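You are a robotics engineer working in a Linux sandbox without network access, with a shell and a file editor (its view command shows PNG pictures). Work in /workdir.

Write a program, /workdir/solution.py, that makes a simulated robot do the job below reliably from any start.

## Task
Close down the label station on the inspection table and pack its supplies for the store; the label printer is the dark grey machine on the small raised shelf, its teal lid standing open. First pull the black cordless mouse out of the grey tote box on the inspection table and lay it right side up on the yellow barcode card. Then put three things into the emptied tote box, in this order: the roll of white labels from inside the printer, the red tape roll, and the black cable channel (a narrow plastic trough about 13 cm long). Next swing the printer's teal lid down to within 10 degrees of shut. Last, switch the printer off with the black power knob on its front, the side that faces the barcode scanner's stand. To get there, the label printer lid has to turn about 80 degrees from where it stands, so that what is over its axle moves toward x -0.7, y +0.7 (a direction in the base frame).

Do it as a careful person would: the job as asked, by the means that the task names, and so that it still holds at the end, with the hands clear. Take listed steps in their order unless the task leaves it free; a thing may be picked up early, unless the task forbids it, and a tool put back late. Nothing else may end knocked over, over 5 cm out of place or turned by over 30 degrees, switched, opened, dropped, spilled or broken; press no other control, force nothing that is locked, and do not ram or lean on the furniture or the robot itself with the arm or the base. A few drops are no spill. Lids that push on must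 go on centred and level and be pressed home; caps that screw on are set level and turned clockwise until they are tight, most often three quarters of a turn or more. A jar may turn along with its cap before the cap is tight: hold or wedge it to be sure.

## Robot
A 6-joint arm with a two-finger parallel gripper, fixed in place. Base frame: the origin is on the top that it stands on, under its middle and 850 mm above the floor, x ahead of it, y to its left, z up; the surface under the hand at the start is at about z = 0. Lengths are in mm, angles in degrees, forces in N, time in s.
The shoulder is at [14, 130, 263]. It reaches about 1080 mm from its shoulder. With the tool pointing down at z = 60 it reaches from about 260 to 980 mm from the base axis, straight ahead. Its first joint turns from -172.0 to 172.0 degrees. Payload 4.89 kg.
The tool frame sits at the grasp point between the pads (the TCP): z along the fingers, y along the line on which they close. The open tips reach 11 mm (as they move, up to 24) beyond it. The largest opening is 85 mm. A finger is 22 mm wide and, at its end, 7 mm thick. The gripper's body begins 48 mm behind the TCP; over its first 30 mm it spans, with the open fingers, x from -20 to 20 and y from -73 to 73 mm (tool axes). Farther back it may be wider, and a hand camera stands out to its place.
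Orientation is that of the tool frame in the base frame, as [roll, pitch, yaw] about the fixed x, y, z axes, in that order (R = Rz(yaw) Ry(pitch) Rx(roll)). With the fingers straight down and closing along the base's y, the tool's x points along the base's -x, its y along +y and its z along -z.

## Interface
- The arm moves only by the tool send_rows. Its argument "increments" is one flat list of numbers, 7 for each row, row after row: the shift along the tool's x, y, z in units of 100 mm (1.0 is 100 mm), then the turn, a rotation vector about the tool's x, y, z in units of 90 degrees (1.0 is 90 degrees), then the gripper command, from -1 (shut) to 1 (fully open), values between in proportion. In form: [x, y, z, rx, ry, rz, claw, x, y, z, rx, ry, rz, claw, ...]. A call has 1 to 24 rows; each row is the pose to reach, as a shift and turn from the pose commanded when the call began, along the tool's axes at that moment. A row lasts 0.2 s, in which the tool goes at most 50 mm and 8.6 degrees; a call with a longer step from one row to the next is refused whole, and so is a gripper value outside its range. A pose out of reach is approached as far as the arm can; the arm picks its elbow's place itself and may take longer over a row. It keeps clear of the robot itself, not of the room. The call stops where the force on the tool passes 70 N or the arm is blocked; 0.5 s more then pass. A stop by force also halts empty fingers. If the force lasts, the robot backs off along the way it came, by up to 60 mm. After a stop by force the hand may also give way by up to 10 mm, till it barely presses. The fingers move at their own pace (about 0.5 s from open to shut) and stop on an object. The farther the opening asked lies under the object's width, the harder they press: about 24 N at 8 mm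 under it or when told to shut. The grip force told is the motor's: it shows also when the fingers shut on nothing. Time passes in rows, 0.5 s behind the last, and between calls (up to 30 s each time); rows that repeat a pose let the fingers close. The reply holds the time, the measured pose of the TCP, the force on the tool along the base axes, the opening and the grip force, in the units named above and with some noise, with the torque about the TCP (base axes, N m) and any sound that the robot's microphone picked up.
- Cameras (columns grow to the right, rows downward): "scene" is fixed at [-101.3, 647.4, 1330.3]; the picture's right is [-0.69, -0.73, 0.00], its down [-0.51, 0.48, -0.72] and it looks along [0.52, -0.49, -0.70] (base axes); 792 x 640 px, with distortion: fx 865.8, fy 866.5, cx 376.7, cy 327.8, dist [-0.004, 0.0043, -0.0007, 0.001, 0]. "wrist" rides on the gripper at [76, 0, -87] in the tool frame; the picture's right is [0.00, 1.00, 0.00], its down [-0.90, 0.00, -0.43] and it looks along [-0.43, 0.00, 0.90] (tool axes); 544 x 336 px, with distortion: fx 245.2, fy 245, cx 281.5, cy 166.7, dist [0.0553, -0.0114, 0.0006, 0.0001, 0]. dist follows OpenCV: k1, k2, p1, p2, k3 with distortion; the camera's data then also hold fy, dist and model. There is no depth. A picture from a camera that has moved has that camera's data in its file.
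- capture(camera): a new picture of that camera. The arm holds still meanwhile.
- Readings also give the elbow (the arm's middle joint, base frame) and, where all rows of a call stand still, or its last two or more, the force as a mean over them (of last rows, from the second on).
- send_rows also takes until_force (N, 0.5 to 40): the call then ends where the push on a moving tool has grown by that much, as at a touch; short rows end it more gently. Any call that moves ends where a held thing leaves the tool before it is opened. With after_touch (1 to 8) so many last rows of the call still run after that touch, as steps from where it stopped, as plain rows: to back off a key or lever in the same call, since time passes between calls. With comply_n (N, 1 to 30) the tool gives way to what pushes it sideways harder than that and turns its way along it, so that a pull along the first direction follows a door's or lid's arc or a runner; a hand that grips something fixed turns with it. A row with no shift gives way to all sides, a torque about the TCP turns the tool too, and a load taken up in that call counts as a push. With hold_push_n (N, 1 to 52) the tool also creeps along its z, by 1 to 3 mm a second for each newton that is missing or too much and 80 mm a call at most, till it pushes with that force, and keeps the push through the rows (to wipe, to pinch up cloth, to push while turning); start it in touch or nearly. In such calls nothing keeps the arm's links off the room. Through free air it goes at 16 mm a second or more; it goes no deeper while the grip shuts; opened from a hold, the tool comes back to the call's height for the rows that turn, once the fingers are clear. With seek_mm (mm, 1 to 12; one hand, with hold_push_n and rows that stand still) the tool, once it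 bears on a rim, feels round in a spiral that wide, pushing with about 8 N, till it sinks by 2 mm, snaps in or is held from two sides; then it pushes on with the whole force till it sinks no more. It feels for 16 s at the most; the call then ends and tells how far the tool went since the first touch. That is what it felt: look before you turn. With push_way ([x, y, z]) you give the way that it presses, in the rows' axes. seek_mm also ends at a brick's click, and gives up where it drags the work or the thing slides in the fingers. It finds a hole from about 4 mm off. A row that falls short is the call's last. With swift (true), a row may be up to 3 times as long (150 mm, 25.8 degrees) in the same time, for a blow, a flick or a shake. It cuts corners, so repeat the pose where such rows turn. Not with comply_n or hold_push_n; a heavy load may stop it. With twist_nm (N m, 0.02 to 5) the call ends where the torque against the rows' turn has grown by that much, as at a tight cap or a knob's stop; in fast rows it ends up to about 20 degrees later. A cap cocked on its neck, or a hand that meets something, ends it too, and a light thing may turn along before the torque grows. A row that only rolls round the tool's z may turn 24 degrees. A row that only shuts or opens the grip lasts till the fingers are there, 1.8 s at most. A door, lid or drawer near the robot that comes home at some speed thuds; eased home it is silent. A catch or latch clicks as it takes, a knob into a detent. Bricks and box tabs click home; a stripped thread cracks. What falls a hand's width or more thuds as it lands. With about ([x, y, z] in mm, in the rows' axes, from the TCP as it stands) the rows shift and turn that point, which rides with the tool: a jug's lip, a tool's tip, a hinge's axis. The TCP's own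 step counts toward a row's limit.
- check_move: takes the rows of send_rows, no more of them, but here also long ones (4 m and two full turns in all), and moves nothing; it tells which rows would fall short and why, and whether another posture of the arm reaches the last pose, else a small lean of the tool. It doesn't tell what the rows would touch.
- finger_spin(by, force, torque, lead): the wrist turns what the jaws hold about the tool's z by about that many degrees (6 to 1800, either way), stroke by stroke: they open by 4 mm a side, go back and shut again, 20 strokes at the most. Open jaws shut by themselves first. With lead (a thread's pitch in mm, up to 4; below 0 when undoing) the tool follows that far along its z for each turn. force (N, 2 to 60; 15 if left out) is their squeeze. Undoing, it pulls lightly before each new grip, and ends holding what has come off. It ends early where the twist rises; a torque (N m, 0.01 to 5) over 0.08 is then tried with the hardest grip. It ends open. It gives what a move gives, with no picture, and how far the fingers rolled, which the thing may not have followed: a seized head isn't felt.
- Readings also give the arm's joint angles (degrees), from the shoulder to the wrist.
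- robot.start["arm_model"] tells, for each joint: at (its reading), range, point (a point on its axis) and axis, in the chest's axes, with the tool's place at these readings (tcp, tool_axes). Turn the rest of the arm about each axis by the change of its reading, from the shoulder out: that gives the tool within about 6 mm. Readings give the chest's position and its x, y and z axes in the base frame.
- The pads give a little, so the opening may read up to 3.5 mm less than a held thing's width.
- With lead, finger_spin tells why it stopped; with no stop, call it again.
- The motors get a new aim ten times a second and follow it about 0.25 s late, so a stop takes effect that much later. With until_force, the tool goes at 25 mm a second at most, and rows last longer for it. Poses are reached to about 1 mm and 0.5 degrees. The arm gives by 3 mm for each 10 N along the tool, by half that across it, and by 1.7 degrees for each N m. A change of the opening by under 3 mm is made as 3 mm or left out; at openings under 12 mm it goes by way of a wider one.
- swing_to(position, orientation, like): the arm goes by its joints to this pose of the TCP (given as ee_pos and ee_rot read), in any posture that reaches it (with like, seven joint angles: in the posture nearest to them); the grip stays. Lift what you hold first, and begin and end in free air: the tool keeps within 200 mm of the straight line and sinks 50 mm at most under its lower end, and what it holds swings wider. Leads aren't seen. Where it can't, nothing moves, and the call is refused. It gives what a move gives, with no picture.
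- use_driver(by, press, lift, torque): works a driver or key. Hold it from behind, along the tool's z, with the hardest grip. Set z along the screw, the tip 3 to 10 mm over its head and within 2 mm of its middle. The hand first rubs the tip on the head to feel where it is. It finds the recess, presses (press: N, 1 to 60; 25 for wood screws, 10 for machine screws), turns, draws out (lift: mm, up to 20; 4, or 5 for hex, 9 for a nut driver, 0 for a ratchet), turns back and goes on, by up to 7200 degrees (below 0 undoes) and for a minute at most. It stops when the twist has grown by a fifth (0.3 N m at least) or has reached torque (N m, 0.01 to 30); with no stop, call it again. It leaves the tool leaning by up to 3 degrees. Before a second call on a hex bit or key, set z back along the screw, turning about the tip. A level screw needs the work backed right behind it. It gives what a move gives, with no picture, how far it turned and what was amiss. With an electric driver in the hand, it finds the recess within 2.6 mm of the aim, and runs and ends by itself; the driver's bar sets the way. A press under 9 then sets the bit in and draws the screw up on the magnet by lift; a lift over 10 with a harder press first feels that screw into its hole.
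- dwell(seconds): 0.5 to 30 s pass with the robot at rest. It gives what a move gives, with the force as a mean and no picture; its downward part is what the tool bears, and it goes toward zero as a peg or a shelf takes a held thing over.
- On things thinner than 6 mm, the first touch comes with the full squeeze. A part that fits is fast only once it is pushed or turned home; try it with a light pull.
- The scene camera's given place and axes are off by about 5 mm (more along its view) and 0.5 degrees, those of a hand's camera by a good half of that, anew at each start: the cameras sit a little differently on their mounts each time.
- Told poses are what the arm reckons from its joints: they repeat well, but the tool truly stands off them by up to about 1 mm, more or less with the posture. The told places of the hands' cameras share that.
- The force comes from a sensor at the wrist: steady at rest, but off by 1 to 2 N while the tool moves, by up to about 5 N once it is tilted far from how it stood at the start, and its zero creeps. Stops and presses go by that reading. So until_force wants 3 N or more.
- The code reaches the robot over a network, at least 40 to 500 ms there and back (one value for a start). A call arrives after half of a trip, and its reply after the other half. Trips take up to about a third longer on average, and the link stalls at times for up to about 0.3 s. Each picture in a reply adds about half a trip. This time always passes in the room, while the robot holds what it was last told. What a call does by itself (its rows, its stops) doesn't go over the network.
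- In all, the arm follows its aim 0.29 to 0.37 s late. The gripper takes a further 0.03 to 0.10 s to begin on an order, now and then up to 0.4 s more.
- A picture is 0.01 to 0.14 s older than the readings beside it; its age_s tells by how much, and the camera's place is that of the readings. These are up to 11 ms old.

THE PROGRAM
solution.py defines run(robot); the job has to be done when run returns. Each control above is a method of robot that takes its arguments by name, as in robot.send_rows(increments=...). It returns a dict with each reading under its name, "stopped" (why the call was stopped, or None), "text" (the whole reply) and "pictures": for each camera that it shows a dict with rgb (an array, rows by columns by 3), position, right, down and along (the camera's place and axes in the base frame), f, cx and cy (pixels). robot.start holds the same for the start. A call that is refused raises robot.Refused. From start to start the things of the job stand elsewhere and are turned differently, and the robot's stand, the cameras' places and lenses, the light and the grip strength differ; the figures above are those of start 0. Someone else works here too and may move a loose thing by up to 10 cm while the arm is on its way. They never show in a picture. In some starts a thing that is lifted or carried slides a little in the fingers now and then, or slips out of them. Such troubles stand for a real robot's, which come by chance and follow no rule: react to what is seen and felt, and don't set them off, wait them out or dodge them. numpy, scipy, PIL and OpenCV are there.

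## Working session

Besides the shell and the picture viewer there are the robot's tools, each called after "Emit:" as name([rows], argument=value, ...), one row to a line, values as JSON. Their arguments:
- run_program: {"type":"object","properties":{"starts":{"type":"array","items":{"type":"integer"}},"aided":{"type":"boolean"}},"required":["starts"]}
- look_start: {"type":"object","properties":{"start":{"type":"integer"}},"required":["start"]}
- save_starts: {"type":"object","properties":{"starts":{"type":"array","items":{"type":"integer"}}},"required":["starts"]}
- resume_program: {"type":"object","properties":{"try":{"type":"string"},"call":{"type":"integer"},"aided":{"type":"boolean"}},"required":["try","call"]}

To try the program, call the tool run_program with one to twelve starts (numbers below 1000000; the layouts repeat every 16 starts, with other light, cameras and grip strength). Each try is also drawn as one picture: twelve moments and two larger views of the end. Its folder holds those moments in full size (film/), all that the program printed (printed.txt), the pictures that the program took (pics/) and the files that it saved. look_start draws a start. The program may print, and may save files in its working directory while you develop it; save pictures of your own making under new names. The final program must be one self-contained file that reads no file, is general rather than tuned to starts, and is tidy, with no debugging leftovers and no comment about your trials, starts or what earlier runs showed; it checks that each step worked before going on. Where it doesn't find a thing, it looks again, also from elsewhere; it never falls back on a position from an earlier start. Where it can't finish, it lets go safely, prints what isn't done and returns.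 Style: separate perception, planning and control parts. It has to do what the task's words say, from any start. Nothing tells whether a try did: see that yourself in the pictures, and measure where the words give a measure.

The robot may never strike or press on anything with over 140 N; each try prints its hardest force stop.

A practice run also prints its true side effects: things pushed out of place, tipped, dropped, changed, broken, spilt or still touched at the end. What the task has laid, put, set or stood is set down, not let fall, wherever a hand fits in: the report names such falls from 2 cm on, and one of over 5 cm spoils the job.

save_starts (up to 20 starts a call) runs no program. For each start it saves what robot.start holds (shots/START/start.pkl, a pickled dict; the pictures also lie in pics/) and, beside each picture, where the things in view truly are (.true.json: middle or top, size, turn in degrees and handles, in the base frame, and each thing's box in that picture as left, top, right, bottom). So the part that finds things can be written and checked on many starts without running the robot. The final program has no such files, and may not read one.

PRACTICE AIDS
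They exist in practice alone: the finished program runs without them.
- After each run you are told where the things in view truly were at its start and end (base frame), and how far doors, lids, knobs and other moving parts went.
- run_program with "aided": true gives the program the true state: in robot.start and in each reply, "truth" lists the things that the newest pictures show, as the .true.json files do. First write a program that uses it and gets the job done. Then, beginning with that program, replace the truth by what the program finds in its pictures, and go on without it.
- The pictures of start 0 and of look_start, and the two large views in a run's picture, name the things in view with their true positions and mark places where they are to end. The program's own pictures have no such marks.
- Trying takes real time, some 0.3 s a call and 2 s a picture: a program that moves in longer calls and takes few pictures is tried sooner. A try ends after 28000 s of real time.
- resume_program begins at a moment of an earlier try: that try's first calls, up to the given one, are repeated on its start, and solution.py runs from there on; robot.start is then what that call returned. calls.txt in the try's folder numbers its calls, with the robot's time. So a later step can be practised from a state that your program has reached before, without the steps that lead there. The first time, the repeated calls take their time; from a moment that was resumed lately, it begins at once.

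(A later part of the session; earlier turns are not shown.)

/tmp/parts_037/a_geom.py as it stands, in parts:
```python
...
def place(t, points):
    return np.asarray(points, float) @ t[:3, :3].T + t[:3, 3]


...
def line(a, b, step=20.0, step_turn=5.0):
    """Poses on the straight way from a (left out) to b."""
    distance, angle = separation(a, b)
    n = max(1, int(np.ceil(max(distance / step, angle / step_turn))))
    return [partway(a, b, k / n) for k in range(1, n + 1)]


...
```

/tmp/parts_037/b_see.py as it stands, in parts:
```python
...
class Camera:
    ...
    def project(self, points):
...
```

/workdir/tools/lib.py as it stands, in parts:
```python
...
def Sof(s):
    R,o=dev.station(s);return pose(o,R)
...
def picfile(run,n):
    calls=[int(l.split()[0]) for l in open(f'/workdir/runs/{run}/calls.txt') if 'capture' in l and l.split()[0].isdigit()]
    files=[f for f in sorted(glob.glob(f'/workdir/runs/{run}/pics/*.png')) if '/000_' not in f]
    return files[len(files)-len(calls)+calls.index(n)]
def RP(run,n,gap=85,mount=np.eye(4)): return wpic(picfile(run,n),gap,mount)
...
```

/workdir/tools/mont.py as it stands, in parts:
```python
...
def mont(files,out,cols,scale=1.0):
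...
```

```bash
cd /workdir && sed -n 1,380p parts/f_task.py
```

```text
# ======================================================================================
# Control: the job
# ======================================================================================

class Thing:
    """A loose thing: its usual shapes, how it may be after a fall, and what is known of where it is."""

    def __init__(self, name, usual_shapes, fallen_shapes=(), tumbled_look=None):
        self.name, self.shape, self.tumbled_look = name, usual_shapes[0], tumbled_look
        self.usual_shapes, self.all_shapes = usual_shapes, [*usual_shapes, *fallen_shapes]
        self.pose, self.hints = None, []
        self.has_fallen = False

    @property
    def position(self):
        return self.pose[:3, 3]

    @property
    def likely_shapes(self):
        return self.all_shapes if self.has_fallen else self.usual_shapes

    def take_hints(self):
        hints, self.hints = self.hints, []
        return hints


class Station:
    """What is known of the station, and the robot's ways of moving about in it and looking at it."""

    def __init__(self, robot):
        self.arm = Arm(robot)
        self.printer, self.lid = None, LID_OPEN
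        self.panel_pictures = []
        self.tote = Thing("tote box", [TOTE])
        self.card = Thing("barcode card", [CARD])
        self.mouse = Thing("mouse", [MOUSE, MOUSE_ON_BACK], tumbled_look=MOUSE_TUMBLED)
        self.roll = Thing("label roll", [ROLL], FALLEN_ROLL)
        self.tape = Thing("red tape roll", [TAPE], FALLEN_TAPE, TAPE_FLAT)
        self.channel = Thing("cable channel", [CHANNEL], FALLEN_CHANNEL, CHANNEL_FLAT)
        self.held = self.grip = None

    # ---- what is in the way

    def resting_things(self):
        return [thing for thing in (self.mouse, self.roll, self.tape, self.channel) if thing.pose is not None]

    def blocks(self, without=None):
        blocks = station_blocks(self.printer) + lid_blocks(self.printer, self.lid)
        if self.tote.pose is not None and without is not self.tote:
            blocks += tote_blocks(self.tote.pose)
        others = [thing for thing in self.resting_things() if thing is not without]
        return blocks + [shape_block(thing.shape, thing.pose) for thing in others]

    def load_blocks(self, tool):
        return [shape_block(self.held.shape, tool @ inverse(self.grip.tool), 6)] if self.held else []

    def screens(self, without=None):
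        return self.blocks(without) + [ROBOT_MAST, ROBOT_STAND] + self.load_blocks(self.arm.tool)

    def planner(self):
        load = load_balls(self.held.shape, self.grip) if self.held else NO_LOAD
        return Planner(self.arm.kin, self.blocks(), self.arm.gap, load)

    def in_tote(self, point):
        return self.tote.pose is not None and np.all(np.abs(place(inverse(self.tote.pose), point)[:2]) < TOTE_INSIDE)

    def shelf_for(self, thing):
        """The pose of the tape if it lies flat in the tote, so that the thing could rest on it; or None."""
        tape = self.tape
        usable = thing is self.channel and tape.pose is not None and tape.shape is TAPE and self.in_tote(tape.position)
        return tape.pose if usable else None

    def level_at(self, point):
        return upright(point * (1, 1, 0), yaw_of(self.printer))

    # ---- moving

    def check_load(self):
        if self.held and self.arm.gap < self.held.shape.width / 2:
            thing, self.held = self.held, None
            thing.hints, thing.has_fallen = [self.level_at(self.arm.tool[:3, 3])], True
            self.arm.set_opening(release_opening(thing.shape))
            raise Slipped(thing.name)

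    def move(self, poses, *steps, **guards):
        arrived = self.arm.follow(poses, *steps, **guards)
        self.check_load()
        return arrived

    def travel(self, goal):
        """Takes the tool to a pose by a free way; False if there is none."""
        for _ in range(3):
            route = self.planner().route(self.arm.joints, self.arm.kin.solve(goal)[0])
            if route is None:
                return False
            arrived = self.arm.follow_joints(route, 0.6 if self.held else 0.9)
            self.check_load()
            if arrived:
                return True
        raise Failure("the arm keeps being stopped on its way")

    # ---- taking pictures

    def look(self, eyes, points, without=None, margin=15, unlike=()):
        """A picture of the points from the best of the places, turned unlike the given pictures; or None."""
        camera = self.arm.hand_camera().screened(self.load_blocks(np.eye(4)))
        sides = (-32, 0, 32) if self.held else (0,)
        views = ranked_views(self.planner(), camera, self.blocks(without), eyes, points, self.arm.joints, margin, sides)
        views.sort(key=lambda tool: any(tool[:3, 1] @ picture.pose[:3, 0] > 0.4 for picture in unlike))
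        return self.arm.picture("wrist") if any(self.travel(tool) for tool in views[:6]) else None

    def look_down(self, thing, where, distance, wanted=(0, 0)):
        return self.look(eyes_over(where[:3, 3], distance, wanted), outline_points(thing.shape, where), thing)

    # ---- the printer

    def find_printer(self):
        picture = self.arm.first_picture("scene")
        home = self.arm.joints
        for swing in (-25, 20, -50, None):
            printer, sureness = find_printer(picture)
            if sureness < 0.5:
                printer, sureness = find_printer(self.arm.picture("wrist"))
            if sureness >= 0.5:
                self.printer = printer
                return
            if swing is not None:
                aside = home + (swing, -10, -5, 0, 0, 0)
                self.arm.follow(self.arm.kin.forward(np.linspace(self.arm.joints, aside, 12)), until_force=15)
                picture = self.arm.picture("scene")
        raise NotFound("the printer was not found")

    def measure_printer(self):
        """Fits the printer's place, and the hand camera's on its mount, to its panel seen from several sides."""
        for eye, margin in PANEL_EYES:
            points = place(self.printer, PANEL.thinned(16).point)
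            picture = self.look(eyes_near(self.printer, eye), points, margin=margin, unlike=self.panel_pictures[-2:])
            if picture and not self.panel_pictures:
                printer, sureness = find_printer(picture)
                self.printer = printer if sureness > 0.5 else self.printer
            if picture:
                self.refit_printer(picture)
            if len(self.panel_pictures) == 4:
                break
        if sum(support(match_edges(p, PANEL, "light", self.printer, 4)) > 0.7 for p in self.panel_pictures) < 2:
            raise Failure("the printer's panel could not be measured")

    def refit_printer(self, picture):
        self.panel_pictures.append(picture.screened([]))
        spread = (2.5, 0.3) if len(self.panel_pictures) > 1 else None
        self.printer, change = adjust(self.panel_pictures, PANEL, "light", self.printer, (12, 8, 5, 3, 2, 2), spread)
        self.arm.mount_error = self.arm.mount_error @ change

    # ---- the loose things

    def sightings(self, picture, thing, near=None):
        """Where a picture shows a thing, all over the table or near a point, the likeliest first."""
        area = (self.printer @ pose(TABLE_MIDDLE), TABLE_HALF) if near is None else (self.level_at(near), (170, 170))
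        guesses = [thing.pose] if thing.pose is not None and is_level(thing.pose) else []
        picture.screened(self.screens(thing))
        found = [self.seated(picture, thing, s)
                 for shape in thing.likely_shapes for s in search(picture, shape.look, *area, guesses)]
        return sorted(found, key=likelihood, reverse=True)

    def seated(self, picture, thing, s):
        """A sighting in the tote is fitted anew at the height of its floor, or of the tape if it lies over that."""
        if thing is self.tote or not self.in_tote(s.pose[:3, 3]):
            return s
        shelf = self.shelf_for(thing)
        on_shelf = shelf is not None and np.linalg.norm(shelf[:2, 3] - s.pose[:2, 3]) < 32
        rise = TOTE_FLOOR + on_shelf * TAPE.size[2] - s.pose[2, 3]
        toward_eye = (picture.eye - s.pose[:3, 3]) / (picture.eye[2] - s.pose[2, 3])
        return sighting(picture, s.look, shifted(s.pose, rise * toward_eye), (4, 2))

    def notice(self, picture, thing, near=None):
        """Notes a thing's place if the picture shows it beyond doubt, or else hints at where it may be."""
        found = self.sightings(picture, thing, near)
        for s in found:
            if is_sure(s, picture, 0.45 if self.held and thing is self.tote else 0.65):
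                before = yaw_of(self.printer if thing.pose is None else thing.pose)
                turned = wrap(yaw_of(s.pose) - before, s.look.period) if s.look.period else 0
                thing.pose, thing.hints = upright(s.pose[:3, 3], before + turned), []
                thing.shape = next(shape for shape in thing.all_shapes if shape.look is s.look)
                return True
        likely = [s.pose for s in found[:3] if s.quality > s.look.sure - 0.1 and s.share > 0.2]
        thing.hints = list(spread_out(likely, 40)) or thing.hints
        return False

    def locate(self, thing):
        """Finds a thing, and returns a picture that shows it."""
        likely = self.likely_places(thing)
        anywhere = [self.printer @ pose(spot) for spot in SURVEY_SPOTS]
        looked = []
        picture = (self.locate_level(thing, likely, looked) or self.locate_tumbled(thing, looked[:1])
                   or self.locate_level(thing, anywhere, looked) or self.locate_tumbled(thing, looked[1:]))
        if not picture:
            raise NotFound(f"the {thing.name} was not found")
        return picture

    def likely_places(self, thing):
        """Where a thing was, where it fell, and where the scene camera suggests."""
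        if thing.pose is not None:
            yield thing.pose
        yield from thing.take_hints()
        for s in self.sightings(self.arm.picture("scene"), thing)[:2]:
            if s.quality > s.look.sure - 0.2 and s.share > 0.3:
                yield s.pose

    def locate_level(self, thing, places, looked):
        """Looks down on each place that has not been looked at, and follows any hints that this gives."""
        for waiting in ([where] for where in places):
            while waiting:
                where = waiting.pop(0)
                if any(separation(where, other)[0] <= 40 for other in looked):
                    continue
                looked.append(where)
                picture = self.look_down(thing, where, 420 if thing is self.tote else 330)
                if picture and self.notice(picture, thing):
                    for other in (self.card, self.tape, self.channel):
                        if other.pose is None and other is not self.held:
                            self.notice(picture, other)
                    return picture
                waiting += thing.take_hints()
        return None

    def locate_tumbled(self, thing, places):
        """Looks round places for a thing that has come to rest leaning or on end, and then round what is found."""
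        if not (thing.has_fallen and thing.tumbled_look):
            return None
        for where in spread_out(places, 200):
            pictures, found = self.look_round(thing, where, 380)
            if found and np.mean([s.quality for s in found]) > 0.45:
                pictures, found = self.look_round(thing, found[0].pose, 300)
                clear = [s.quality for s in found if s.share > 0.5]
                if len(clear) > 2 and np.median(clear) > thing.tumbled_look.sure:
                    thing.shape = thing.usual_shapes[0]
                    thing.pose = foot_down(thing.shape, found[0].pose)
                    return pictures[0]
        return None

    def look_round(self, thing, where, distance):
        """Pictures of a place from above and from three sides, and the thing's sightings in them in any attitude."""
        where = self.level_at(where[:3, 3])
        pictures = [self.look_down(thing, where, distance, side) for side in ((0, 0), (36, 0), (36, 120), (36, 240))]
        pictures = [picture.screened(self.screens(thing)) for picture in pictures if picture]
        return pictures, search_tumbled(pictures, thing.tumbled_look, where[:3, 3])

    def locate_tote(self):
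        """Measures the tote anew, and what is in it."""
        before, contents = self.tote.pose, [thing for thing in self.resting_things() if self.in_tote(thing.position)]
        picture = self.locate(self.tote)
        for thing in contents:
            if separation(before, self.tote.pose)[0] > 8:
                thing.pose = self.tote.pose @ inverse(before) @ thing.pose
        for thing in contents:
            self.notice(picture, thing, self.tote.position)
        return picture

    def locate_with_holder(self, thing):
        picture = self.locate(thing)
        if self.in_tote(thing.position):
            self.locate_tote()
        return picture

    def still_there(self, picture, thing):
        """False if the picture speaks against a thing being where it was seen."""
        picture.screened(self.screens(thing))
        believed, fitted = (sighting(picture, thing.shape.look, thing.pose, reaches) for reaches in ((), (5, 3)))
        is_near = np.all(np.less(separation(fitted.pose, thing.pose), (7, 5)))
        return believed.share < 0.15 or believed.quality > 0.75 or (fitted.quality > 0.44 and is_near)

    def clutter(self, picture, thing):
        """What lies on the table round a thing, other than itself."""
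        if self.in_tote(thing.position):
            return NO_CLUTTER
        points = find_clutter(picture.screened(self.screens(thing)), thing.position)
        own = [shape_block(thing.shape, thing.pose, 4)]
        return points[distance_to_blocks(picture.eye, unit(points - picture.eye), own) == np.inf]


class Handling:
    """Picks things up and sets them down."""

    ATTEMPTS = 12
    AWKWARD, NO_LANDING = 22.0, 500.0
    LONGEST_SLIDE = 35.0

    def __init__(self, station):
        self.station, self.arm = station, station.arm

    def bring(self, thing, target, places, is_placed):
        """Moves a thing onto or into a target, and looks that it is there."""
        station, trouble = self.station, "it kept being lost"
        in_printer, tries_to_lift = thing is station.roll, 0
        for _ in range(self.ATTEMPTS):
            try:
                if in_printer:
                    in_printer = self.take_roll_from_printer()
                else:
                    tries_to_lift += 1
                    self.fetch(thing, places, missed_before=tries_to_lift % 3 == 0)
                if station.held:
                    in_printer, tries_to_lift = False, 0
                    if self.deliver(target, places) and is_placed():
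                        return
            except Slipped:
                continue
            except NoRoom as lack:
                trouble = lack
                if not in_printer and is_placed():
                    return
        raise Failure(f"the {thing.name} could not be brought to the {target.name} ({trouble})")

    # ---- picking up

    def fetch(self, thing, places, missed_before):
        """Takes a thing where it was last seen, or else looks for it. One that lies awkwardly is slid clear first."""
        station = self.station
        if thing.pose is not None and self.pick(thing, places, insist=False):
            return
        picture = station.locate_with_holder(thing)
        for _ in range(2):
            plan = self.plan_pick(thing, places, NO_CLUTTER)
            is_easy = plan and not plan.awkward and not missed_before
            if is_easy or not self.slide_out(thing, station.clutter(picture, thing)):
                break
            picture, missed_before = station.locate_with_holder(thing), False
        self.pick(thing, places, insist=True)

    def pick(self, thing, places, insist):
        """Takes a thing from where it rests; False if it was not there, lies awkwardly or the grip missed."""
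        station = self.station
        self.arm.set_opening(opening_for(thing.shape))
        plan = self.plan_pick(thing, places, NO_CLUTTER)
        if plan and plan.awkward and not insist:
            return False
        for _ in range(4):
            if not plan or not station.travel(plan.landing.hover):
                break
            picture, before = self.arm.picture("wrist"), thing.position
            if not (insist or station.still_there(picture, station.tote)):
                station.locate_tote()
                return False
            if not (station.notice(picture, thing, before) or insist) or np.linalg.norm(thing.position - before) > 25:
                return False
            self.arm.set_opening(opening_for(thing.shape))
            plan = self.plan_pick(thing, places, station.clutter(picture, thing))
            if plan and np.all(np.less(separation(self.arm.tool, plan.landing.hover), (15, 8))):
                break
        if plan and station.travel(plan.landing.hover):
            return self.take(thing, plan.grip, plan.landing)
        if insist:
            raise NoRoom("the hand has no room to take it")
        return False

    def plan_pick(self, thing, places, clutter):
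        """The grip that is best both for taking the thing and for setting it down, or None."""
        shape, goals = thing.shape, places()
        options = [(k, grip, lean) for k, grip in enumerate(grips(shape)) for lean in (0, 4, -4, 8, -8)]
        planner = Planner(self.arm.kin, self.station.blocks(thing), opening_for(shape))
        tools = thing.pose @ np.array([leant(shape, grip, lean) for _, grip, lean in options])
        costs = np.array([grip.cost + 0.025 * shape.width * abs(lean) for _, grip, lean in options])
        lowest_tips = (tools[:, 2, :3] @ finger_balls(shape.width)[:, :3].T).min(axis=1) + tools[:, 2, 3]
        costs[lowest_tips < 5 + TOTE_FLOOR * self.station.in_tote(thing.position)] = np.inf
        best, least, later = None, np.inf, {}
        for landing in landings(planner, tools, costs, clutter, self.arm.joints):
            if landing.cost + min([12, *later.values()]) > least + 3:
                break
            number, grip, _ = options[landing.index]
            kind = number if shape.look.period else grip.tilt
            if kind not in later:
                onward = next(self.landings_for(thing, grip, goals, NO_CLUTTER), None)
                later[kind] = onward.cost if onward else self.NO_LANDING
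            if landing.cost + later[kind] < least:
                least = landing.cost + later[kind]
                best = Pick(grip, landing, landing.cost > self.AWKWARD or later[kind] == self.NO_LANDING)
        return best

    def take(self, thing, grip, landing):
        """Grips and lifts a thing; False if the grip missed, or if the thing slid in it and was put back."""
```

```bash
cd /workdir && sed -n 380,710p parts/f_task.py; cat parts/e_arm.py
```

```text
        """Grips and lifts a thing; False if the grip missed, or if the thing slid in it and was put back."""
        station, where = self.station, thing.pose
        if station.move([landing.tool], 6, until_force=8) and self.close_on(thing, grip):
            station.move([shifted(landing.tool, 4 * EZ), partway(landing.tool, landing.hover, 0.25)], 5)
            if self.fingers_span(thing.shape):
                station.move([landing.hover], 15)
                return True
            station.move([landing.tool], 2, until_force=5)
            station.held, thing.pose, thing.has_fallen = None, where, True
        self.arm.set_opening(opening_for(thing.shape))
        station.move([landing.hover], 10)
        return False

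    def close_on(self, thing, grip):
        self.arm.set_opening(0)
        if not self.fingers_span(thing.shape):
            return False
        self.station.held, self.station.grip, thing.pose = thing, grip, None
        return True

    def fingers_span(self, shape):
        return shape.width - 5 < self.arm.gap < shape.size[1] + 12

    def slide_out(self, thing, clutter):
        """Draws a thing to a freer place with the shut finger tips; False if that can't be done."""
        station, shape = self.station, thing.shape
        if shape.dip is None:
            return False
        planner = Planner(self.arm.kin, station.blocks(thing), 0, landing_floor=0)
        down = -(shape.dip + 6) * EZ
        shifts = freer_places(planner.blocks + [ROBOT_STAND], shape, thing.pose, clutter)
        self.arm.set_opening(0)
        for landing in islice(landings(planner, *touches(shape, thing.pose), NO_CLUTTER, self.arm.joints, 100), 60):
            for shift in shifts:
                way = [shifted(landing.tool, step) for step in (0, down, down + shift, shift)]
                way.append(shifted(landing.hover, shift))
                if planner.path_clearance(polyline(way, 10), landing=True) > 3 and station.travel(landing.hover):
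                    self.draw(thing, landing, down, shift)
                    return True
        return False

    def draw(self, thing, landing, down, shift):
        station = self.station
        if station.move([landing.tool], 6, until_force=8):
            station.move([shifted(landing.tool, down - 10 * EZ)], 2, until_force=4)
            station.move([shifted(self.arm.tool, shift)], 6, hold_push_n=5, push_way=(-self.arm.tool[2, :3]).tolist())
            drawn = (self.arm.tool[:3, 3] - landing.tool[:3, 3]) * (1, 1, 0)
            thing.pose = shifted(thing.pose, drawn)
            station.move([shifted(landing.tool, drawn), shifted(landing.hover, drawn)], 10)
        else:
            station.move([landing.hover], 10)

    def take_roll_from_printer(self):
        """Reaches in for the roll and comes out again, with it if the grip held; False if it is not in there."""
        station = self.station
        self.arm.set_opening(opening_for(ROLL))
        way = list(station_poses(station.printer, WAY_TO_WINDOW))
        if not station.travel(way[0]):
            raise Failure("there is no free way to the printer")
        try:
            if not station.move(way[1:], 12, 4, until_force=15):
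                raise Failure("the way into the printer is blocked")
            roll = find_roll_in_printer(self.arm.picture("wrist"), station.printer)
            if roll is not None:
                descent = way_to_roll(self.arm.kin, station.blocks(), station.printer, roll)
                if descent is None:
                    raise NoRoom("the hand has no room to take it")
                way += descent
                if not (station.move(descent, 8, 3, until_force=10) and self.close_on(station.roll, grips(ROLL)[0])):
                    self.arm.set_opening(opening_for(ROLL))
        finally:
            self.retrace(way)
        station.roll.has_fallen |= roll is None
        return roll is not None

    def retrace(self, way):
        """Goes back to the start of a way from wherever on it the tool is, even if the load is lost meanwhile."""
        way = [way[0]] + polyline(way, 10, 3)
        for _ in range(3):
            if self.arm.follow(way[nearest(way, self.arm.tool)::-1], 12, 4):
                break
        self.station.check_load()

    # ---- setting down

    def deliver(self, target, places):
        """Sets the load down on its target; or else aside, to be taken with a better grip."""
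        station = self.station
        for attempt in range(3):
            clutter = station.clutter(station.locate(target), target) if target is station.card else NO_CLUTTER
            if attempt and target is station.tote:
                station.locate_tote()
            if self.set_down(places(), clutter, target):
                return True
        self.put_aside()
        return False

    def landings_for(self, thing, grip, places, clutter):
        shape, (poses, costs) = thing.shape, places
        planner = Planner(self.arm.kin, self.station.blocks(thing), release_opening(shape), load_balls(shape, grip))
        return landings(planner, poses @ grip.tool, costs, clutter, self.arm.joints)

    def set_down(self, places, clutter, target=None):
        """Lowers the load till it rests, and lets go; False if there is no room or the target has moved."""
        station, thing = self.station, self.station.held
        choices = [g for g in grips(thing.shape) if abs(g.tilt) <= 20] if is_wheel(thing.shape) else [station.grip]
        options = [(landing, g) for g in choices for landing in islice(self.landings_for(thing, g, places, clutter), 3)]
        options.sort(key=lambda option: option[0].cost + option[1].cost)
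        landing, grip = next((option for option in options if station.travel(option[0].hover)), (None, None))
        if landing is None or (target and not station.still_there(self.arm.picture("wrist"), target)):
            return False
        if station.move([shifted(landing.tool, 14 * EZ)], 6, until_force=8):
            station.move([shifted(landing.tool, -28 * EZ)], 2, until_force=5)
        if self.arm.tool[2, 3] - landing.tool[2, 3] > self.LONGEST_SLIDE:
            station.move([landing.hover], 10)
            return False
        station.held, thing.pose = None, levelled(landing.tool @ inverse(grip.tool))
        self.arm.set_opening(max(release_opening(thing.shape), min(self.arm.gap + 10, 85)))
        station.move([shifted(self.arm.tool, 12 * EZ), partway(landing.tool, landing.hover, 0.4)], 6)
        station.move([landing.hover], 20)
        return True

    def put_aside(self):
        """Sets whatever is held down on the table nearby."""
        station = self.station
        for spot in SURVEY_SPOTS[:3]:
            middle = place(station.printer, spot)
            picture = station.look_down(station.card, station.level_at(middle), 330)
            clutter = find_clutter(picture.screened(station.screens()), middle, 200) if picture else NO_CLUTTER
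            if self.set_down(places_on_table(middle), clutter):
                return
        raise Failure(f"there is no room to set the {station.held.name} down")


class Job:
    """The steps of closing down the label station."""

    def __init__(self, robot):
        self.station = Station(robot)
        self.handling = Handling(self.station)
        self.arm = self.station.arm

    def steps(self):
        """The roll and the tape go to the ends of the tote, to leave room for the channel between them."""
        station = self.station
        return [("find the things", self.survey),
                ("lay the mouse on the card", self.lay_mouse_on_card),
                ("put the label roll into the tote", lambda: self.pack(station.roll, 92)),
                ("put the red tape into the tote", lambda: self.pack(station.tape, -85)),
                ("put the cable channel into the tote", lambda: self.pack(station.channel, -5)),
                ("shut the printer's lid", self.shut_lid),
                ("switch the printer off", self.switch_off)]

    def survey(self):
        station = self.station
        station.find_printer()
        scene = self.arm.first_picture("scene")
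        for thing in (station.tote, station.card, station.tape, station.channel):
            station.notice(scene, thing)
        station.measure_printer()
        station.notice(station.locate(station.tote), station.mouse, station.tote.position)
        station.locate(station.card)

    # ---- the mouse and the supplies

    def lay_mouse_on_card(self):
        """A mouse that lies on its back is tipped over first, and then taken again."""
        station, mouse, card = self.station, self.station.mouse, self.station.card

        def places():
            if mouse.shape is MOUSE:
                return places_on_card(card.pose)
            return places_to_turn_over(Planner(self.arm.kin, station.blocks(mouse), opening_for(MOUSE)), card.pose)

        self.handling.bring(mouse, card, places, self.mouse_is_on_card)

    def mouse_is_on_card(self):
        mouse, card = self.station.mouse, self.station.card
        was_upright = mouse.shape is MOUSE
        picture = self.station.locate(mouse)
        is_over_card = np.all(np.abs(place(inverse(card.pose), mouse.position)[:2]) < (35, 25))
        return was_upright and mouse.shape is MOUSE and is_over_card and stray_yellow(picture, card.pose) < 400

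    def pack(self, thing, along):
        station, tote = self.station, self.station.tote

        def places():
            return places_in_tote(tote.pose, thing.shape, along, station.shelf_for(thing))

        before = station.locate_tote(), tote.pose, self.arm.tool
        try:
            self.handling.bring(thing, tote, places, lambda: self.is_packed(thing))
        except NotFound:
            if not self.lies_jumbled_in_tote(thing, *before):
                raise

    def is_packed(self, thing):
        station = self.station
        if not station.notice(station.locate(station.tote), thing, station.tote.position):
            station.locate(thing)
        return station.in_tote(thing.position)

    def lies_jumbled_in_tote(self, thing, old_picture, old_tote, old_tool):
        """Whether a thing that fits none of its looks has come into the tote since a picture was taken."""
        station, tote = self.station, self.station.tote
        station.locate_tote()
        if station.held or not station.travel(tote.pose @ inverse(old_tote) @ old_tool):
            return False
        pictures = old_picture.screened([]), self.arm.picture("wrist")
        middle = find_newcomer(pictures, (old_tote, tote.pose), thing.all_shapes[0].look)
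        if middle is not None:
            thing.pose = station.level_at(middle)
        return middle is not None

    # ---- the lid

    def shut_lid(self):
        for _ in range(6):
            angle = self.measure_lid()
            if angle <= 6:
                return
            if angle > LID_PULLED + 12:
                self.pull_lid(angle)
            else:
                self.push_lid(angle)
        raise Failure("the lid did not shut")

    def measure_lid(self):
        station = self.station
        points = place(station.printer @ lid_frame(station.lid), [(x, 145, z) for x in (0, 151) for z in (0, -105)])
        for eye in LID_EYES:
            picture = station.look(eyes_near(station.printer, eye), points)
            angle, sureness = find_lid_angle(picture, station.printer) if picture else (None, 0)
            if sureness > 0.4:
                station.lid = angle
                return angle
        raise NotFound("the lid was not seen")

    def pull_lid(self, angle):
        """Swings the lid most of the way down by its handle, which lies loosely between the fingers."""
        station = self.station
        angles, way = way_of_handle(self.arm.kin, station.printer, angle)
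        self.arm.set_opening(HANDLE_OPENING)
        if not station.travel(backed(way[0], 60)):
            raise Failure("there is no free way to the lid's handle")
        if station.move(way[:1], 6, until_force=8):
            self.arm.set_opening(20)
            station.move(way, 10, 3, until_force=25)
            station.lid = angles[nearest(way, self.arm.tool)]
            self.arm.set_opening(32)
        station.move([backed(self.arm.tool, 60)], 10)

    def push_lid(self, angle):
        """Eases the lid home with the finger tips on its top."""
        station = self.station
        angles, way = way_of_push(self.arm.kin, station.printer, angle)
        self.arm.set_opening(0)
        if not station.travel(shifted(way[0], 25 * EZ)):
            raise Failure("there is no free way to the top of the lid")
        station.move(way, 6, until_force=15)
        station.lid = max(0, angles[nearest(way, self.arm.tool)])
        station.move([shifted(self.arm.tool, 60 * EZ)], 10)

    # ---- the power knob

    def switch_off(self):
        angle = KNOB_ON
        for _ in range(3):
            self.turn_knob(angle)
            angle, lit = self.read_panel()
            if not lit and angle < KNOB_OFF + 20:
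                return
        raise Failure("the printer did not switch off")

    def turn_knob(self, angle):
        station = self.station
        self.arm.set_opening(KNOB_OPENING)
        way = way_of_knob(self.arm.kin, station.blocks(), station.printer, angle)
        if not station.travel(backed(station.printer @ way[0], 60)):
            raise Failure("there is no free way to the power knob")
        station.refit_printer(self.arm.picture("wrist"))
        way = list(station.printer @ way)
        if station.move(way[:1], 4, until_force=6):
            self.arm.set_opening(0)
            if 3 < self.arm.gap < 14:
                station.move(way, 10, 4.5, until_force=25)
            self.arm.set_opening(25)
        station.move([backed(self.arm.tool, 60)], 8)

    def read_panel(self):
        """The knob's angle, and whether the lamp is lit."""
        station, printer = self.station, self.station.printer
        points = place(printer, [KNOB + (-20, 30, 0), KNOB + (-20, -30, 0), LAMP + (-10, 0, 0)])
        for eye in KNOB_EYES:
            picture = station.look(eyes_near(printer, eye, 0.1), points)
            if picture:
                (angle, sureness), lit = find_knob_angle(picture, printer), lamp_is_lit(picture, printer)
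                if sureness > 0.15 and lit is not None:
                    return angle, lit
        raise NotFound("the power knob was not seen")

    def withdraw(self):
        """Lets go of anything held and takes the hand well clear."""
        station = self.station
        if station.held:
            self.handling.put_aside()
        if station.tote.pose is not None:
            station.look_down(station.tote, station.tote.pose, 450)


def run(robot):
    job = Job(robot)
    steps = job.steps()
    try:
        while steps:
            steps[0][1]()
            steps.pop(0)
        print("The label station is closed down.")
    except (Failure, robot.Refused) as trouble:
        print(f"Stopped, as {trouble}. Not done: {'; '.join(name for name, _ in steps)}.")
    try:
        job.withdraw()
    except (Failure, Slipped, robot.Refused) as trouble:
        print(f"The hand could not be withdrawn: {trouble}.")
# ======================================================================================
# Control: rows, travel, the fingers and the cameras
# ======================================================================================

class Failure(Exception):
    """A step can't be finished."""


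class NotFound(Failure):
    """A thing is not seen, wherever the robot looks."""


class NoRoom(Failure):
    """A thing can't be taken where it is believed to be."""


class Slipped(Exception):
    """The held thing has left the fingers."""


class Arm:
    """Sends tool poses to the robot, takes its pictures and keeps its last reading."""

    ROWS_PER_CALL = 24
    LONGEST_ROW = (45.0, 8.0)

    def __init__(self, robot):
        self.robot, self.reading = robot, robot.start
        self.kin = Kinematics(robot.start)
        self.opening = float(min(self.gap, 85))
        self.lens = robot.start["pictures"]["wrist"]
        self.told_mount = inverse(self.tool) @ Camera.told_pose(self.lens)
        self.mount_error = np.eye(4)

    @property
    def tool(self):
        rotation = Rotation.from_euler("xyz", self.reading["ee_rot"], degrees=True)
        return pose(self.reading["ee_pos"], rotation.as_matrix())

    @property
    def joints(self):
        return np.delete(self.reading["joint angles"], 2)

    @property
    def gap(self):
        return self.reading["finger_gap"]

    def _send(self, poses, **guards):
        here, rows = inverse(self.tool), []
        for step in (here @ t for t in poses):
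            twist = Rotation.from_matrix(step[:3, :3]).as_rotvec(degrees=True)
            rows += [*step[:3, 3] / 100, *twist / 90, self.opening / 42.5 - 1]
        self.reading = self.robot.send_rows(increments=[float(value) for value in rows], **guards)
        return not self.reading["stopped"]

    def follow(self, poses, step=25.0, step_turn=5.0, **guards):
        """Moves through the poses in rows of at most step and step_turn; False if the robot stopped on the way."""
        rows = polyline([self.tool, *poses], step, step_turn) + [poses[-1]]
        while rows:
            rows = line(self.tool, rows[0], *self.LONGEST_ROW) + rows[1:]
            if not self._send(rows[:self.ROWS_PER_CALL], **guards):
                return False
            rows = rows[self.ROWS_PER_CALL:]
        return True

    def follow_joints(self, route, pace):
        """Moves along closely spaced joint angles, at a share of the longest rows."""
        step, step_turn = pace * np.array(self.LONGEST_ROW)
        poses, kept = self.kin.forward(route), [self.tool]
        for this, following in zip(poses, poses[1:]):
            distance, angle = separation(kept[-1], following)
            if distance > step or angle > step_turn:
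                kept.append(this)
        return self.follow(kept[1:] + [poses[-1]] * 2, *self.LONGEST_ROW)

    def set_opening(self, opening):
        if opening != self.opening:
            self.opening = float(opening)
            self._send([self.tool] * 3)

    def hand_camera(self):
        """The hand's camera in the tool's frame."""
        return Camera(self.lens, self.told_mount @ self.mount_error, self._hand_balls())

    def first_picture(self, camera):
        return self._developed(camera, self.robot.start["pictures"][camera])

    def picture(self, camera):
        return self._developed(camera, self.robot.capture(camera=camera)["pictures"][camera])

    def _developed(self, camera, data):
        balls = moved_balls(self.tool, self._hand_balls())
        if camera == "wrist":
            return Picture(data, Camera.told_pose(data) @ self.mount_error, balls)
        centres, radii = self.kin.arm_balls(self.joints)
        return Picture(data, Camera.told_pose(data), np.vstack([balls, np.c_[centres[0], radii]]))

    def _hand_balls(self):
        return np.vstack([body_balls(self.gap), finger_balls(self.gap)])
```

```bash
cd /workdir && cat tools/lib.py tools/mont.py; cat /tmp/eyes.py; ls runs/037_start171 runs/037_start171/pics runs/037_start171/film; cat runs/037_start171/printed.txt | head -40
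```

```text
import sys,glob,json,os;sys.path.insert(0,'/workdir/tools')
import dev,numpy as np,cv2
for f in sorted(glob.glob('/workdir/parts/[a-z]_*.py')): exec(compile(open(f).read(),f,'exec'),globals())
def Sof(s):
    R,o=dev.station(s);return pose(o,R)
def tool_of(d):
    # tool pose from told wrist camera
    R=Rotation.from_matrix(np.column_stack([d['right'],d['down'],d['along']])).as_matrix()
    a=np.radians(25.5);C=pose((76,0,-87),np.column_stack([EY,[-np.cos(a),0,-np.sin(a)],[-np.sin(a),0,np.cos(a)]]))
    return pose(d['position'],R)@inverse(C)
def wpic(path,gap=85,mount=np.eye(4)):
    d=dev.loadpic(path);b=moved_balls(tool_of(d),np.vstack([body_balls(gap),finger_balls(gap)]));p=Picture(d,Camera.told_pose(d)@mount,b);p.rgb=d['rgb'];p.path=path;return p
def draw(p,items,sc=2,gamma=.6):
    im=cv2.resize((255*(p.rgb/255.)**gamma).astype(np.uint8),None,fx=sc,fy=sc,interpolation=cv2.INTER_CUBIC)
    for edges,colour,T in items:
        m=match_edges(p,edges,colour,T,2)
        for uv,o,s,px in zip(p.project(m.point),m.offset,m.strength,m.pixel):
            cv2.circle(im,tuple((((uv+.5)*sc-.5)*16).astype(int).tolist()),20,(0,255,0) if s>.3 and abs(o)<1.5+1.2*px else (255,0,255),-1,cv2.LINE_AA,4)
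    return im
def bundle(model,x0,sx,groups,colour='light',iters=(8,5,3,2,2,2),sm=(2.5,.3),sp=(.5,.05),fixed=None):
    """groups: list of (pictures, true pose); returns x, per group (pose error, mount)"""
    x=np.array(x0,float);n=len(x);G=len(groups);tot=np.zeros(n+9*G);T=[g[1].copy() for g in groups]
    spread=np.r_[sx,np.tile([sp[0],sp[0],np.radians(sp[1])]+[sm[0]]*3+[np.radians(sm[1])]*3,G)]
    for reach in iters:
        E=model(x);dE=[(model(x+1e-4*np.eye(n)[i]).point-E.point)/1e-4 for i in range(n)];J=[];r=[];W=[];PX=[]
        for g,(ps,_) in enumerate(groups):
            for p in ps:
                pts,ac,act=(v[0] for v in E.seen_from(p.eye,T[g][None]));sh=act&p.shows(pts);m=match_edges(p,E,colour,T[g],reach)
                j=np.zeros((sh.sum(),n+9*G))
                for i in range(n): j[:,i]=np.sum(dE[i][sh]@T[g][:3,:3].T*m.across,axis=1)
                o=n+9*g;j[:,o:o+3]=np.c_[m.across[:,:2],np.cross(m.point-T[g][:3,3],m.across)[:,2]]
                j[:,o+3:o+9]=-np.c_[m.across@p.pose[:3,:3],np.cross(m.point-p.eye,m.across)@p.pose[:3,:3]]
                J.append(j);r.append(m.offset);W.append(m.strength);PX.append(m.pixel)
        J,r,W,PX=map(np.concatenate,(J,r,W,PX));st=np.zeros(len(tot))
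        for _ in range(6):
            w=W/PX**2/(1+((r-J@st)/np.maximum(PX,reach/4))**2);H=(J.T*w)@J+np.diag(spread**-2.);st=np.linalg.solve(H,(J.T*w)@r-tot/spread**2)
        tot+=st;x+=st[:n]
        for g,(ps,_) in enumerate(groups):
            s=st[n+9*g:n+9*g+9];T[g]=shifted(swung(T[g][:3,3],EZ,np.degrees(s[2]))@T[g],(s[0],s[1],0));c=pose(s[3:6],Rotation.from_rotvec(s[6:]).as_matrix())
            for p in ps: p.pose=p.pose@c
    print('median px',np.median(abs(r/PX)).round(2),'x',x.round(1).tolist(),'sd',np.sqrt(np.diag(np.linalg.inv(H))[:n]).round(1).tolist())
    out=tot[n:].reshape(G,9).copy();out[:,[2,6,7,8]]=np.degrees(out[:,[2,6,7,8]]);return x,out,T
np.set_printoptions(suppress=True,linewidth=200,legacy='1.25')
def spic(s,path=None,start=None):
    st=start or dev.load_start(s);d=st['pictures']['scene'];kin=Kinematics(st);q=np.delete(st['joint angles'],2)
    c,r=kin.arm_balls(q);b=moved_balls(kin.forward(q)[0],body_balls(85));p=Picture(d,Camera.told_pose(d),np.vstack([np.c_[c[0],r],b]));p.rgb=d['rgb'];return p
def tpose(s,name):
    S=Sof(s)
    if name=='cable channel' and s%16==0: return S@upright((138,-123,0),-14)
    for c in('scene','wrist'):
        for t in json.load(open(f'/workdir/shots/{s%16}/pics/000_{c}.true.json'))['things']:
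            if t['name']==name:
                p=np.array(t.get('centre',t.get('top')),float)
                if name=='tape roll' and np.linalg.norm(place(inverse(S),p)[:2]-(356,-470))<20: continue
                p[2]=4 if name=='cordless mouse' else 0
                return upright(p,t['yaw']+90*(name=='cordless mouse'))
def err(T,U,period=180):
    e=inverse(U)@T;return f'({e[0,3]:.1f},{e[1,3]:.1f},{wrap(yaw_of(e),period) if period else 0:.1f})'

def picfile(run,n):
    calls=[int(l.split()[0]) for l in open(f'/workdir/runs/{run}/calls.txt') if 'capture' in l and l.split()[0].isdigit()]
    files=[f for f in sorted(glob.glob(f'/workdir/runs/{run}/pics/*.png')) if '/000_' not in f]
    return files[len(files)-len(calls)+calls.index(n)]
def RP(run,n,gap=85,mount=np.eye(4)): return wpic(picfile(run,n),gap,mount)
def mount_of(run):
    import re
    l=[x for x in open(f'/workdir/runs/{run}/log.txt') if 'refit_printer' in x][:4][-1];v=[float(x) for x in re.findall(r'-?\d+\.\d*',l.split('base')[1])]
    return upright((v[0],v[1],0),v[2]),pose(v[3:6],Rotation.from_rotvec(v[6:9],degrees=True).as_matrix())
import sys
from PIL import Image, ImageDraw
def mont(files,out,cols,scale=1.0):
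    ims=[Image.open(f).convert('RGB') for f in files]
    w=max(i.width for i in ims);h=max(i.height for i in ims)
    w=int(w*scale);h=int(h*scale)
    rows=(len(ims)+cols-1)//cols
    M=Image.new('RGB',(w*cols,h*rows))
    for k,(i,f) in enumerate(zip(ims,files)):
        i=i.resize((int(i.width*scale),int(i.height*scale)),Image.LANCZOS)
        ImageDraw.Draw(i).text((3,3),f[-40:],fill=(255,0,255))
        M.paste(i,((k%cols)*w,(k//cols)*h))
    M.save(out)
if __name__=='__main__':
    mont(sys.argv[4:],sys.argv[1],int(sys.argv[2]),float(sys.argv[3]))
import sys;sys.path.insert(0,'/workdir/tools')
from lib import *
run=sys.argv[1];s=int(run.split('start')[1]);S=Sof(s)
calls=[(int(l.split()[0]),l.split()[1]) for l in open(f'/workdir/runs/{run}/calls.txt') if 'capture' in l]
for n,t in calls:
    f=picfile(run,n)
    if 'wrist' in f:
        T=inverse(S)@tool_of(dev.loadpic(f));print(f"{n}@{t}({T[0,3]:.0f},{T[1,3]:.0f},{T[2,3]:.0f}|{yaw_of(T):.0f},t{np.degrees(np.arccos(-T[2,2])):.0f})",end=' ')
    else: print(n,'scene',end=' ')
runs/037_start171:
calls.txt
film
film.png
pics
printed.txt
solution.py

runs/037_start171/film:
00_0s.png
01_32s.png
02_59s.png
03_79s.png
04_106s.png
05_136s.png
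06_176s.png
07_224s.png
08_280s.png
09_333s.png
10_401s.png
11_501s.png

runs/037_start171/pics:
000_scene.json
000_scene.png
000_wrist.json
000_wrist.png
003_wrist.json
003_wrist.png
005_wrist.json
005_wrist.png
008_wrist.json
008_wrist.png
010_wrist.json
010_wrist.png
014_wrist.json
014_wrist.png
017_wrist.json
017_wrist.png
020_wrist.json
020_wrist.png
030_wrist.json
030_wrist.png
033_wrist.json
033_wrist.png
044_wrist.json
044_wrist.png
046_wrist.json
046_wrist.png
052_wrist.json
052_wrist.png
064_wrist.json
064_wrist.png
066_wrist.json
066_wrist.png
075_wrist.json
075_wrist.png
077_wrist.json
077_wrist.png
085_wrist.json
085_wrist.png
095_wrist.json
095_wrist.png
103_wrist.json
103_wrist.png
105_wrist.json
105_wrist.png
109_wrist.json
109_wrist.png
122_wrist.json
122_wrist.png
124_wrist.json
124_wrist.png
129_wrist.json
129_wrist.png
138_wrist.json
138_wrist.png
141_wrist.json
141_wrist.png
149_wrist.json
149_wrist.png
157_wrist.json
157_wrist.png
159_wrist.json
159_wrist.png
162_wrist.json
162_wrist.png
164_wrist.json
164_wrist.png
166_wrist.json
166_wrist.png
169_wrist.json
169_wrist.png
171_wrist.json
171_wrist.png
174_wrist.json
174_wrist.png
176_wrist.json
176_wrist.png
177_scene.json
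177_scene.png
180_wrist.json
180_wrist.png
184_wrist.json
184_wrist.png
192_wrist.json
192_wrist.png
199_wrist.json
199_wrist.png
202_wrist.json
202_wrist.png
213_wrist.json
213_wrist.png
220_wrist.json
220_wrist.png
224_wrist.json
224_wrist.png
232_wrist.json
232_wrist.png
234_wrist.json
234_wrist.png
The label station is closed down.
```

```bash
cd /workdir && cut -c1-200 runs/037_start171/calls.txt | sed -n 78,130p; python /tmp/eyes.py 037_start171 | sed -n 15,45p
```

```text
78 207.7 s capture
79 210.9 s send_rows
80 211.1 s capture
81 214.5 s send_rows
82 220.7 s send_rows
83 220.8 s capture
84 224.0 s send_rows
85 230.4 s send_rows
86 231.8 s send_rows
87 234.0 s send_rows
88 236.3 s send_rows
89 240.3 s send_rows
90 245.4 s send_rows
91 247.2 s send_rows
92 249.8 s send_rows
93 249.8 s capture
94 252.3 s send_rows
95 252.4 s capture
96 254.6 s send_rows
97 260.7 s send_rows
98 265.7 s send_rows
99 265.8 s capture
100 267.8 s send_rows
101 274.1 s send_rows
102 275.6 s send_rows
103 277.8 s send_rows
104 280.1 s send_rows
105 281.9 s send_rows
106 283.9 s send_rows
107 283.9 s capture
108 286.8 s send_rows
109 289.4 s send_rows
110 289.6 s capture
111 292.0 s send_rows
112 298.3 s send_rows
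113 300.0 s send_rows
114 302.2 s send_rows
115 304.5 s send_rows
116 310.2 s send_rows
117 310.3 s capture
118 316.1 s send_rows
119 317.8 s send_rows
120 319.3 s send_rows
121 321.7 s send_rows
122 323.6 s send_rows
123 325.9 s send_rows
124 326.0 s capture
125 328.6 s send_rows
126 328.7 s capture
127 332.9 s send_rows
128 332.9 s capture
129 335.1 s send_rows
130 335.2 s capture
```

```bash
cd /workdir && python - <<'E'
import sys;sys.path.insert(0,'tools')
from lib import *
from mont import mont
run='037_start171'
fs=[picfile(run,n) for n in (83,93,95,99,107,110,117,124)]
print(fs)
mont(fs,'view/m.png',3,1.0)
E
python /tmp/eyes.py 037_start171 | tr ' ' '\n' | awk -F@ '$1>=78 && $1<=130' | tr '\n' ' '
```

```text
['/workdir/runs/037_start171/pics/109_wrist.png', '/workdir/runs/037_start171/pics/122_wrist.png', '/workdir/runs/037_start171/pics/124_wrist.png', '/workdir/runs/037_start171/pics/129_wrist.png', '/workdir/runs/037_start171/pics/138_wrist.png', '/workdir/runs/037_start171/pics/141_wrist.png', '/workdir/runs/037_start171/pics/149_wrist.png', '/workdir/runs/037_start171/pics/157_wrist.png']
78@207.7(-268,-258,317|-43,t21) 80@211.1(-269,-257,317|-43,t21) 83@220.8(-160,-475,156|-150,t10) 93@249.8(-364,-270,227|-3,t21) 95@252.4(-227,-397,227|-43,t21) 99@265.8(-203,-425,157|75,t10) 107@283.9(-228,-454,227|57,t22) 110@289.6(-203,-434,156|60,t10) 117@310.3(-327,-277,159|150,t10) 124@326.0(-220,-314,317|137,t21) 126@328.7(-219,-313,317|137,t22) 128@332.9(-356,-261,228|177,t22) 130@335.2(-351,-305,227|-164,t22) 
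```

View /workdir/view/m.png

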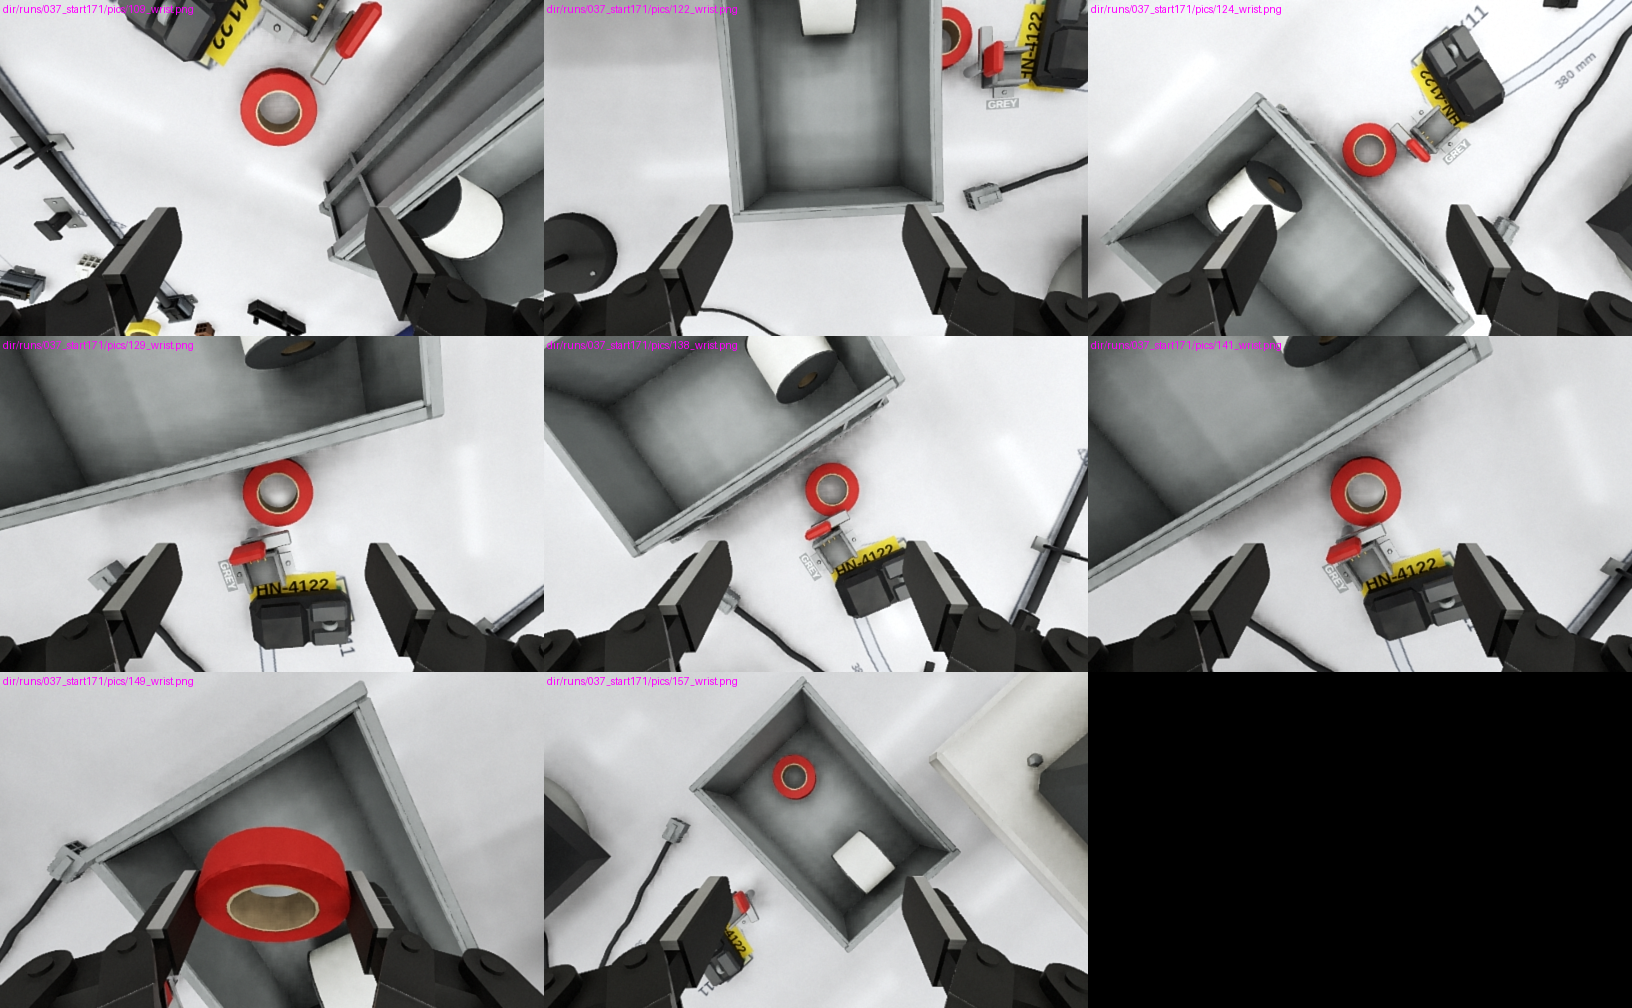

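```bash
cd /workdir && cat > /tmp/lever.py <<'E'
import sys;sys.path.insert(0,'/workdir/tools')
from lib import *
run='037_start171';S=Sof(171)
tiles=[]
for n in (33,39,64,78,80,83,93,95,99,107,110,124,126):
    try: p=RP(run,n)
    except Exception as e: print(n,'none');continue
    c=p.project(place(S,np.array([[-235.,-470,30]])))[0]
    if not(0<c[0]<544 and 0<c[1]<336): print(n,'out');continue
    sc=4
    im=cv2.resize(p.rgb,None,fx=sc,fy=sc,interpolation=cv2.INTER_CUBIC).copy()
    lo,hi=np.array((-259, -474, 30)),np.array((-221, -455, 60))
    cs=np.array([[x,y,z] for x in(lo[0],hi[0]) for y in(lo[1],hi[1]) for z in (lo[2],hi[2])],float)
    uv=((p.project(place(S,cs))+.5)*sc).astype(int)
    for a in range(8):
        for b in range(a):
            if bin(a^b).count('1')==1: cv2.line(im,tuple(uv[a].tolist()),tuple(uv[b].tolist()),(0,200,255),1)
    im=cv2.copyMakeBorder(im,200,200,200,200,cv2.BORDER_CONSTANT)
    x,y=(c*sc).astype(int)
    t=im[y:y+400,x:x+400].copy();cv2.putText(t,str(n),(5,25),0,.8,(255,0,255),2);tiles.append(t)
while len(tiles)%4: tiles.append(0*tiles[0])
M=np.vstack([np.hstack(tiles[i:i+4]) for i in range(0,len(tiles),4)])
cv2.imwrite('view/m.png',M[...,::-1])
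E
python /tmp/lever.py; grep capture runs/037_start171/calls.txt | awk '{printf $1" "}'
```

```text
64 none
2 4 6 8 11 13 16 23 25 33 35 39 47 49 56 58 63 71 78 80 83 93 95 99 107 110 117 124 126 128 130 132 135 137 139 141 142 145 148 155 162 164 174 181 184 192 194 
```

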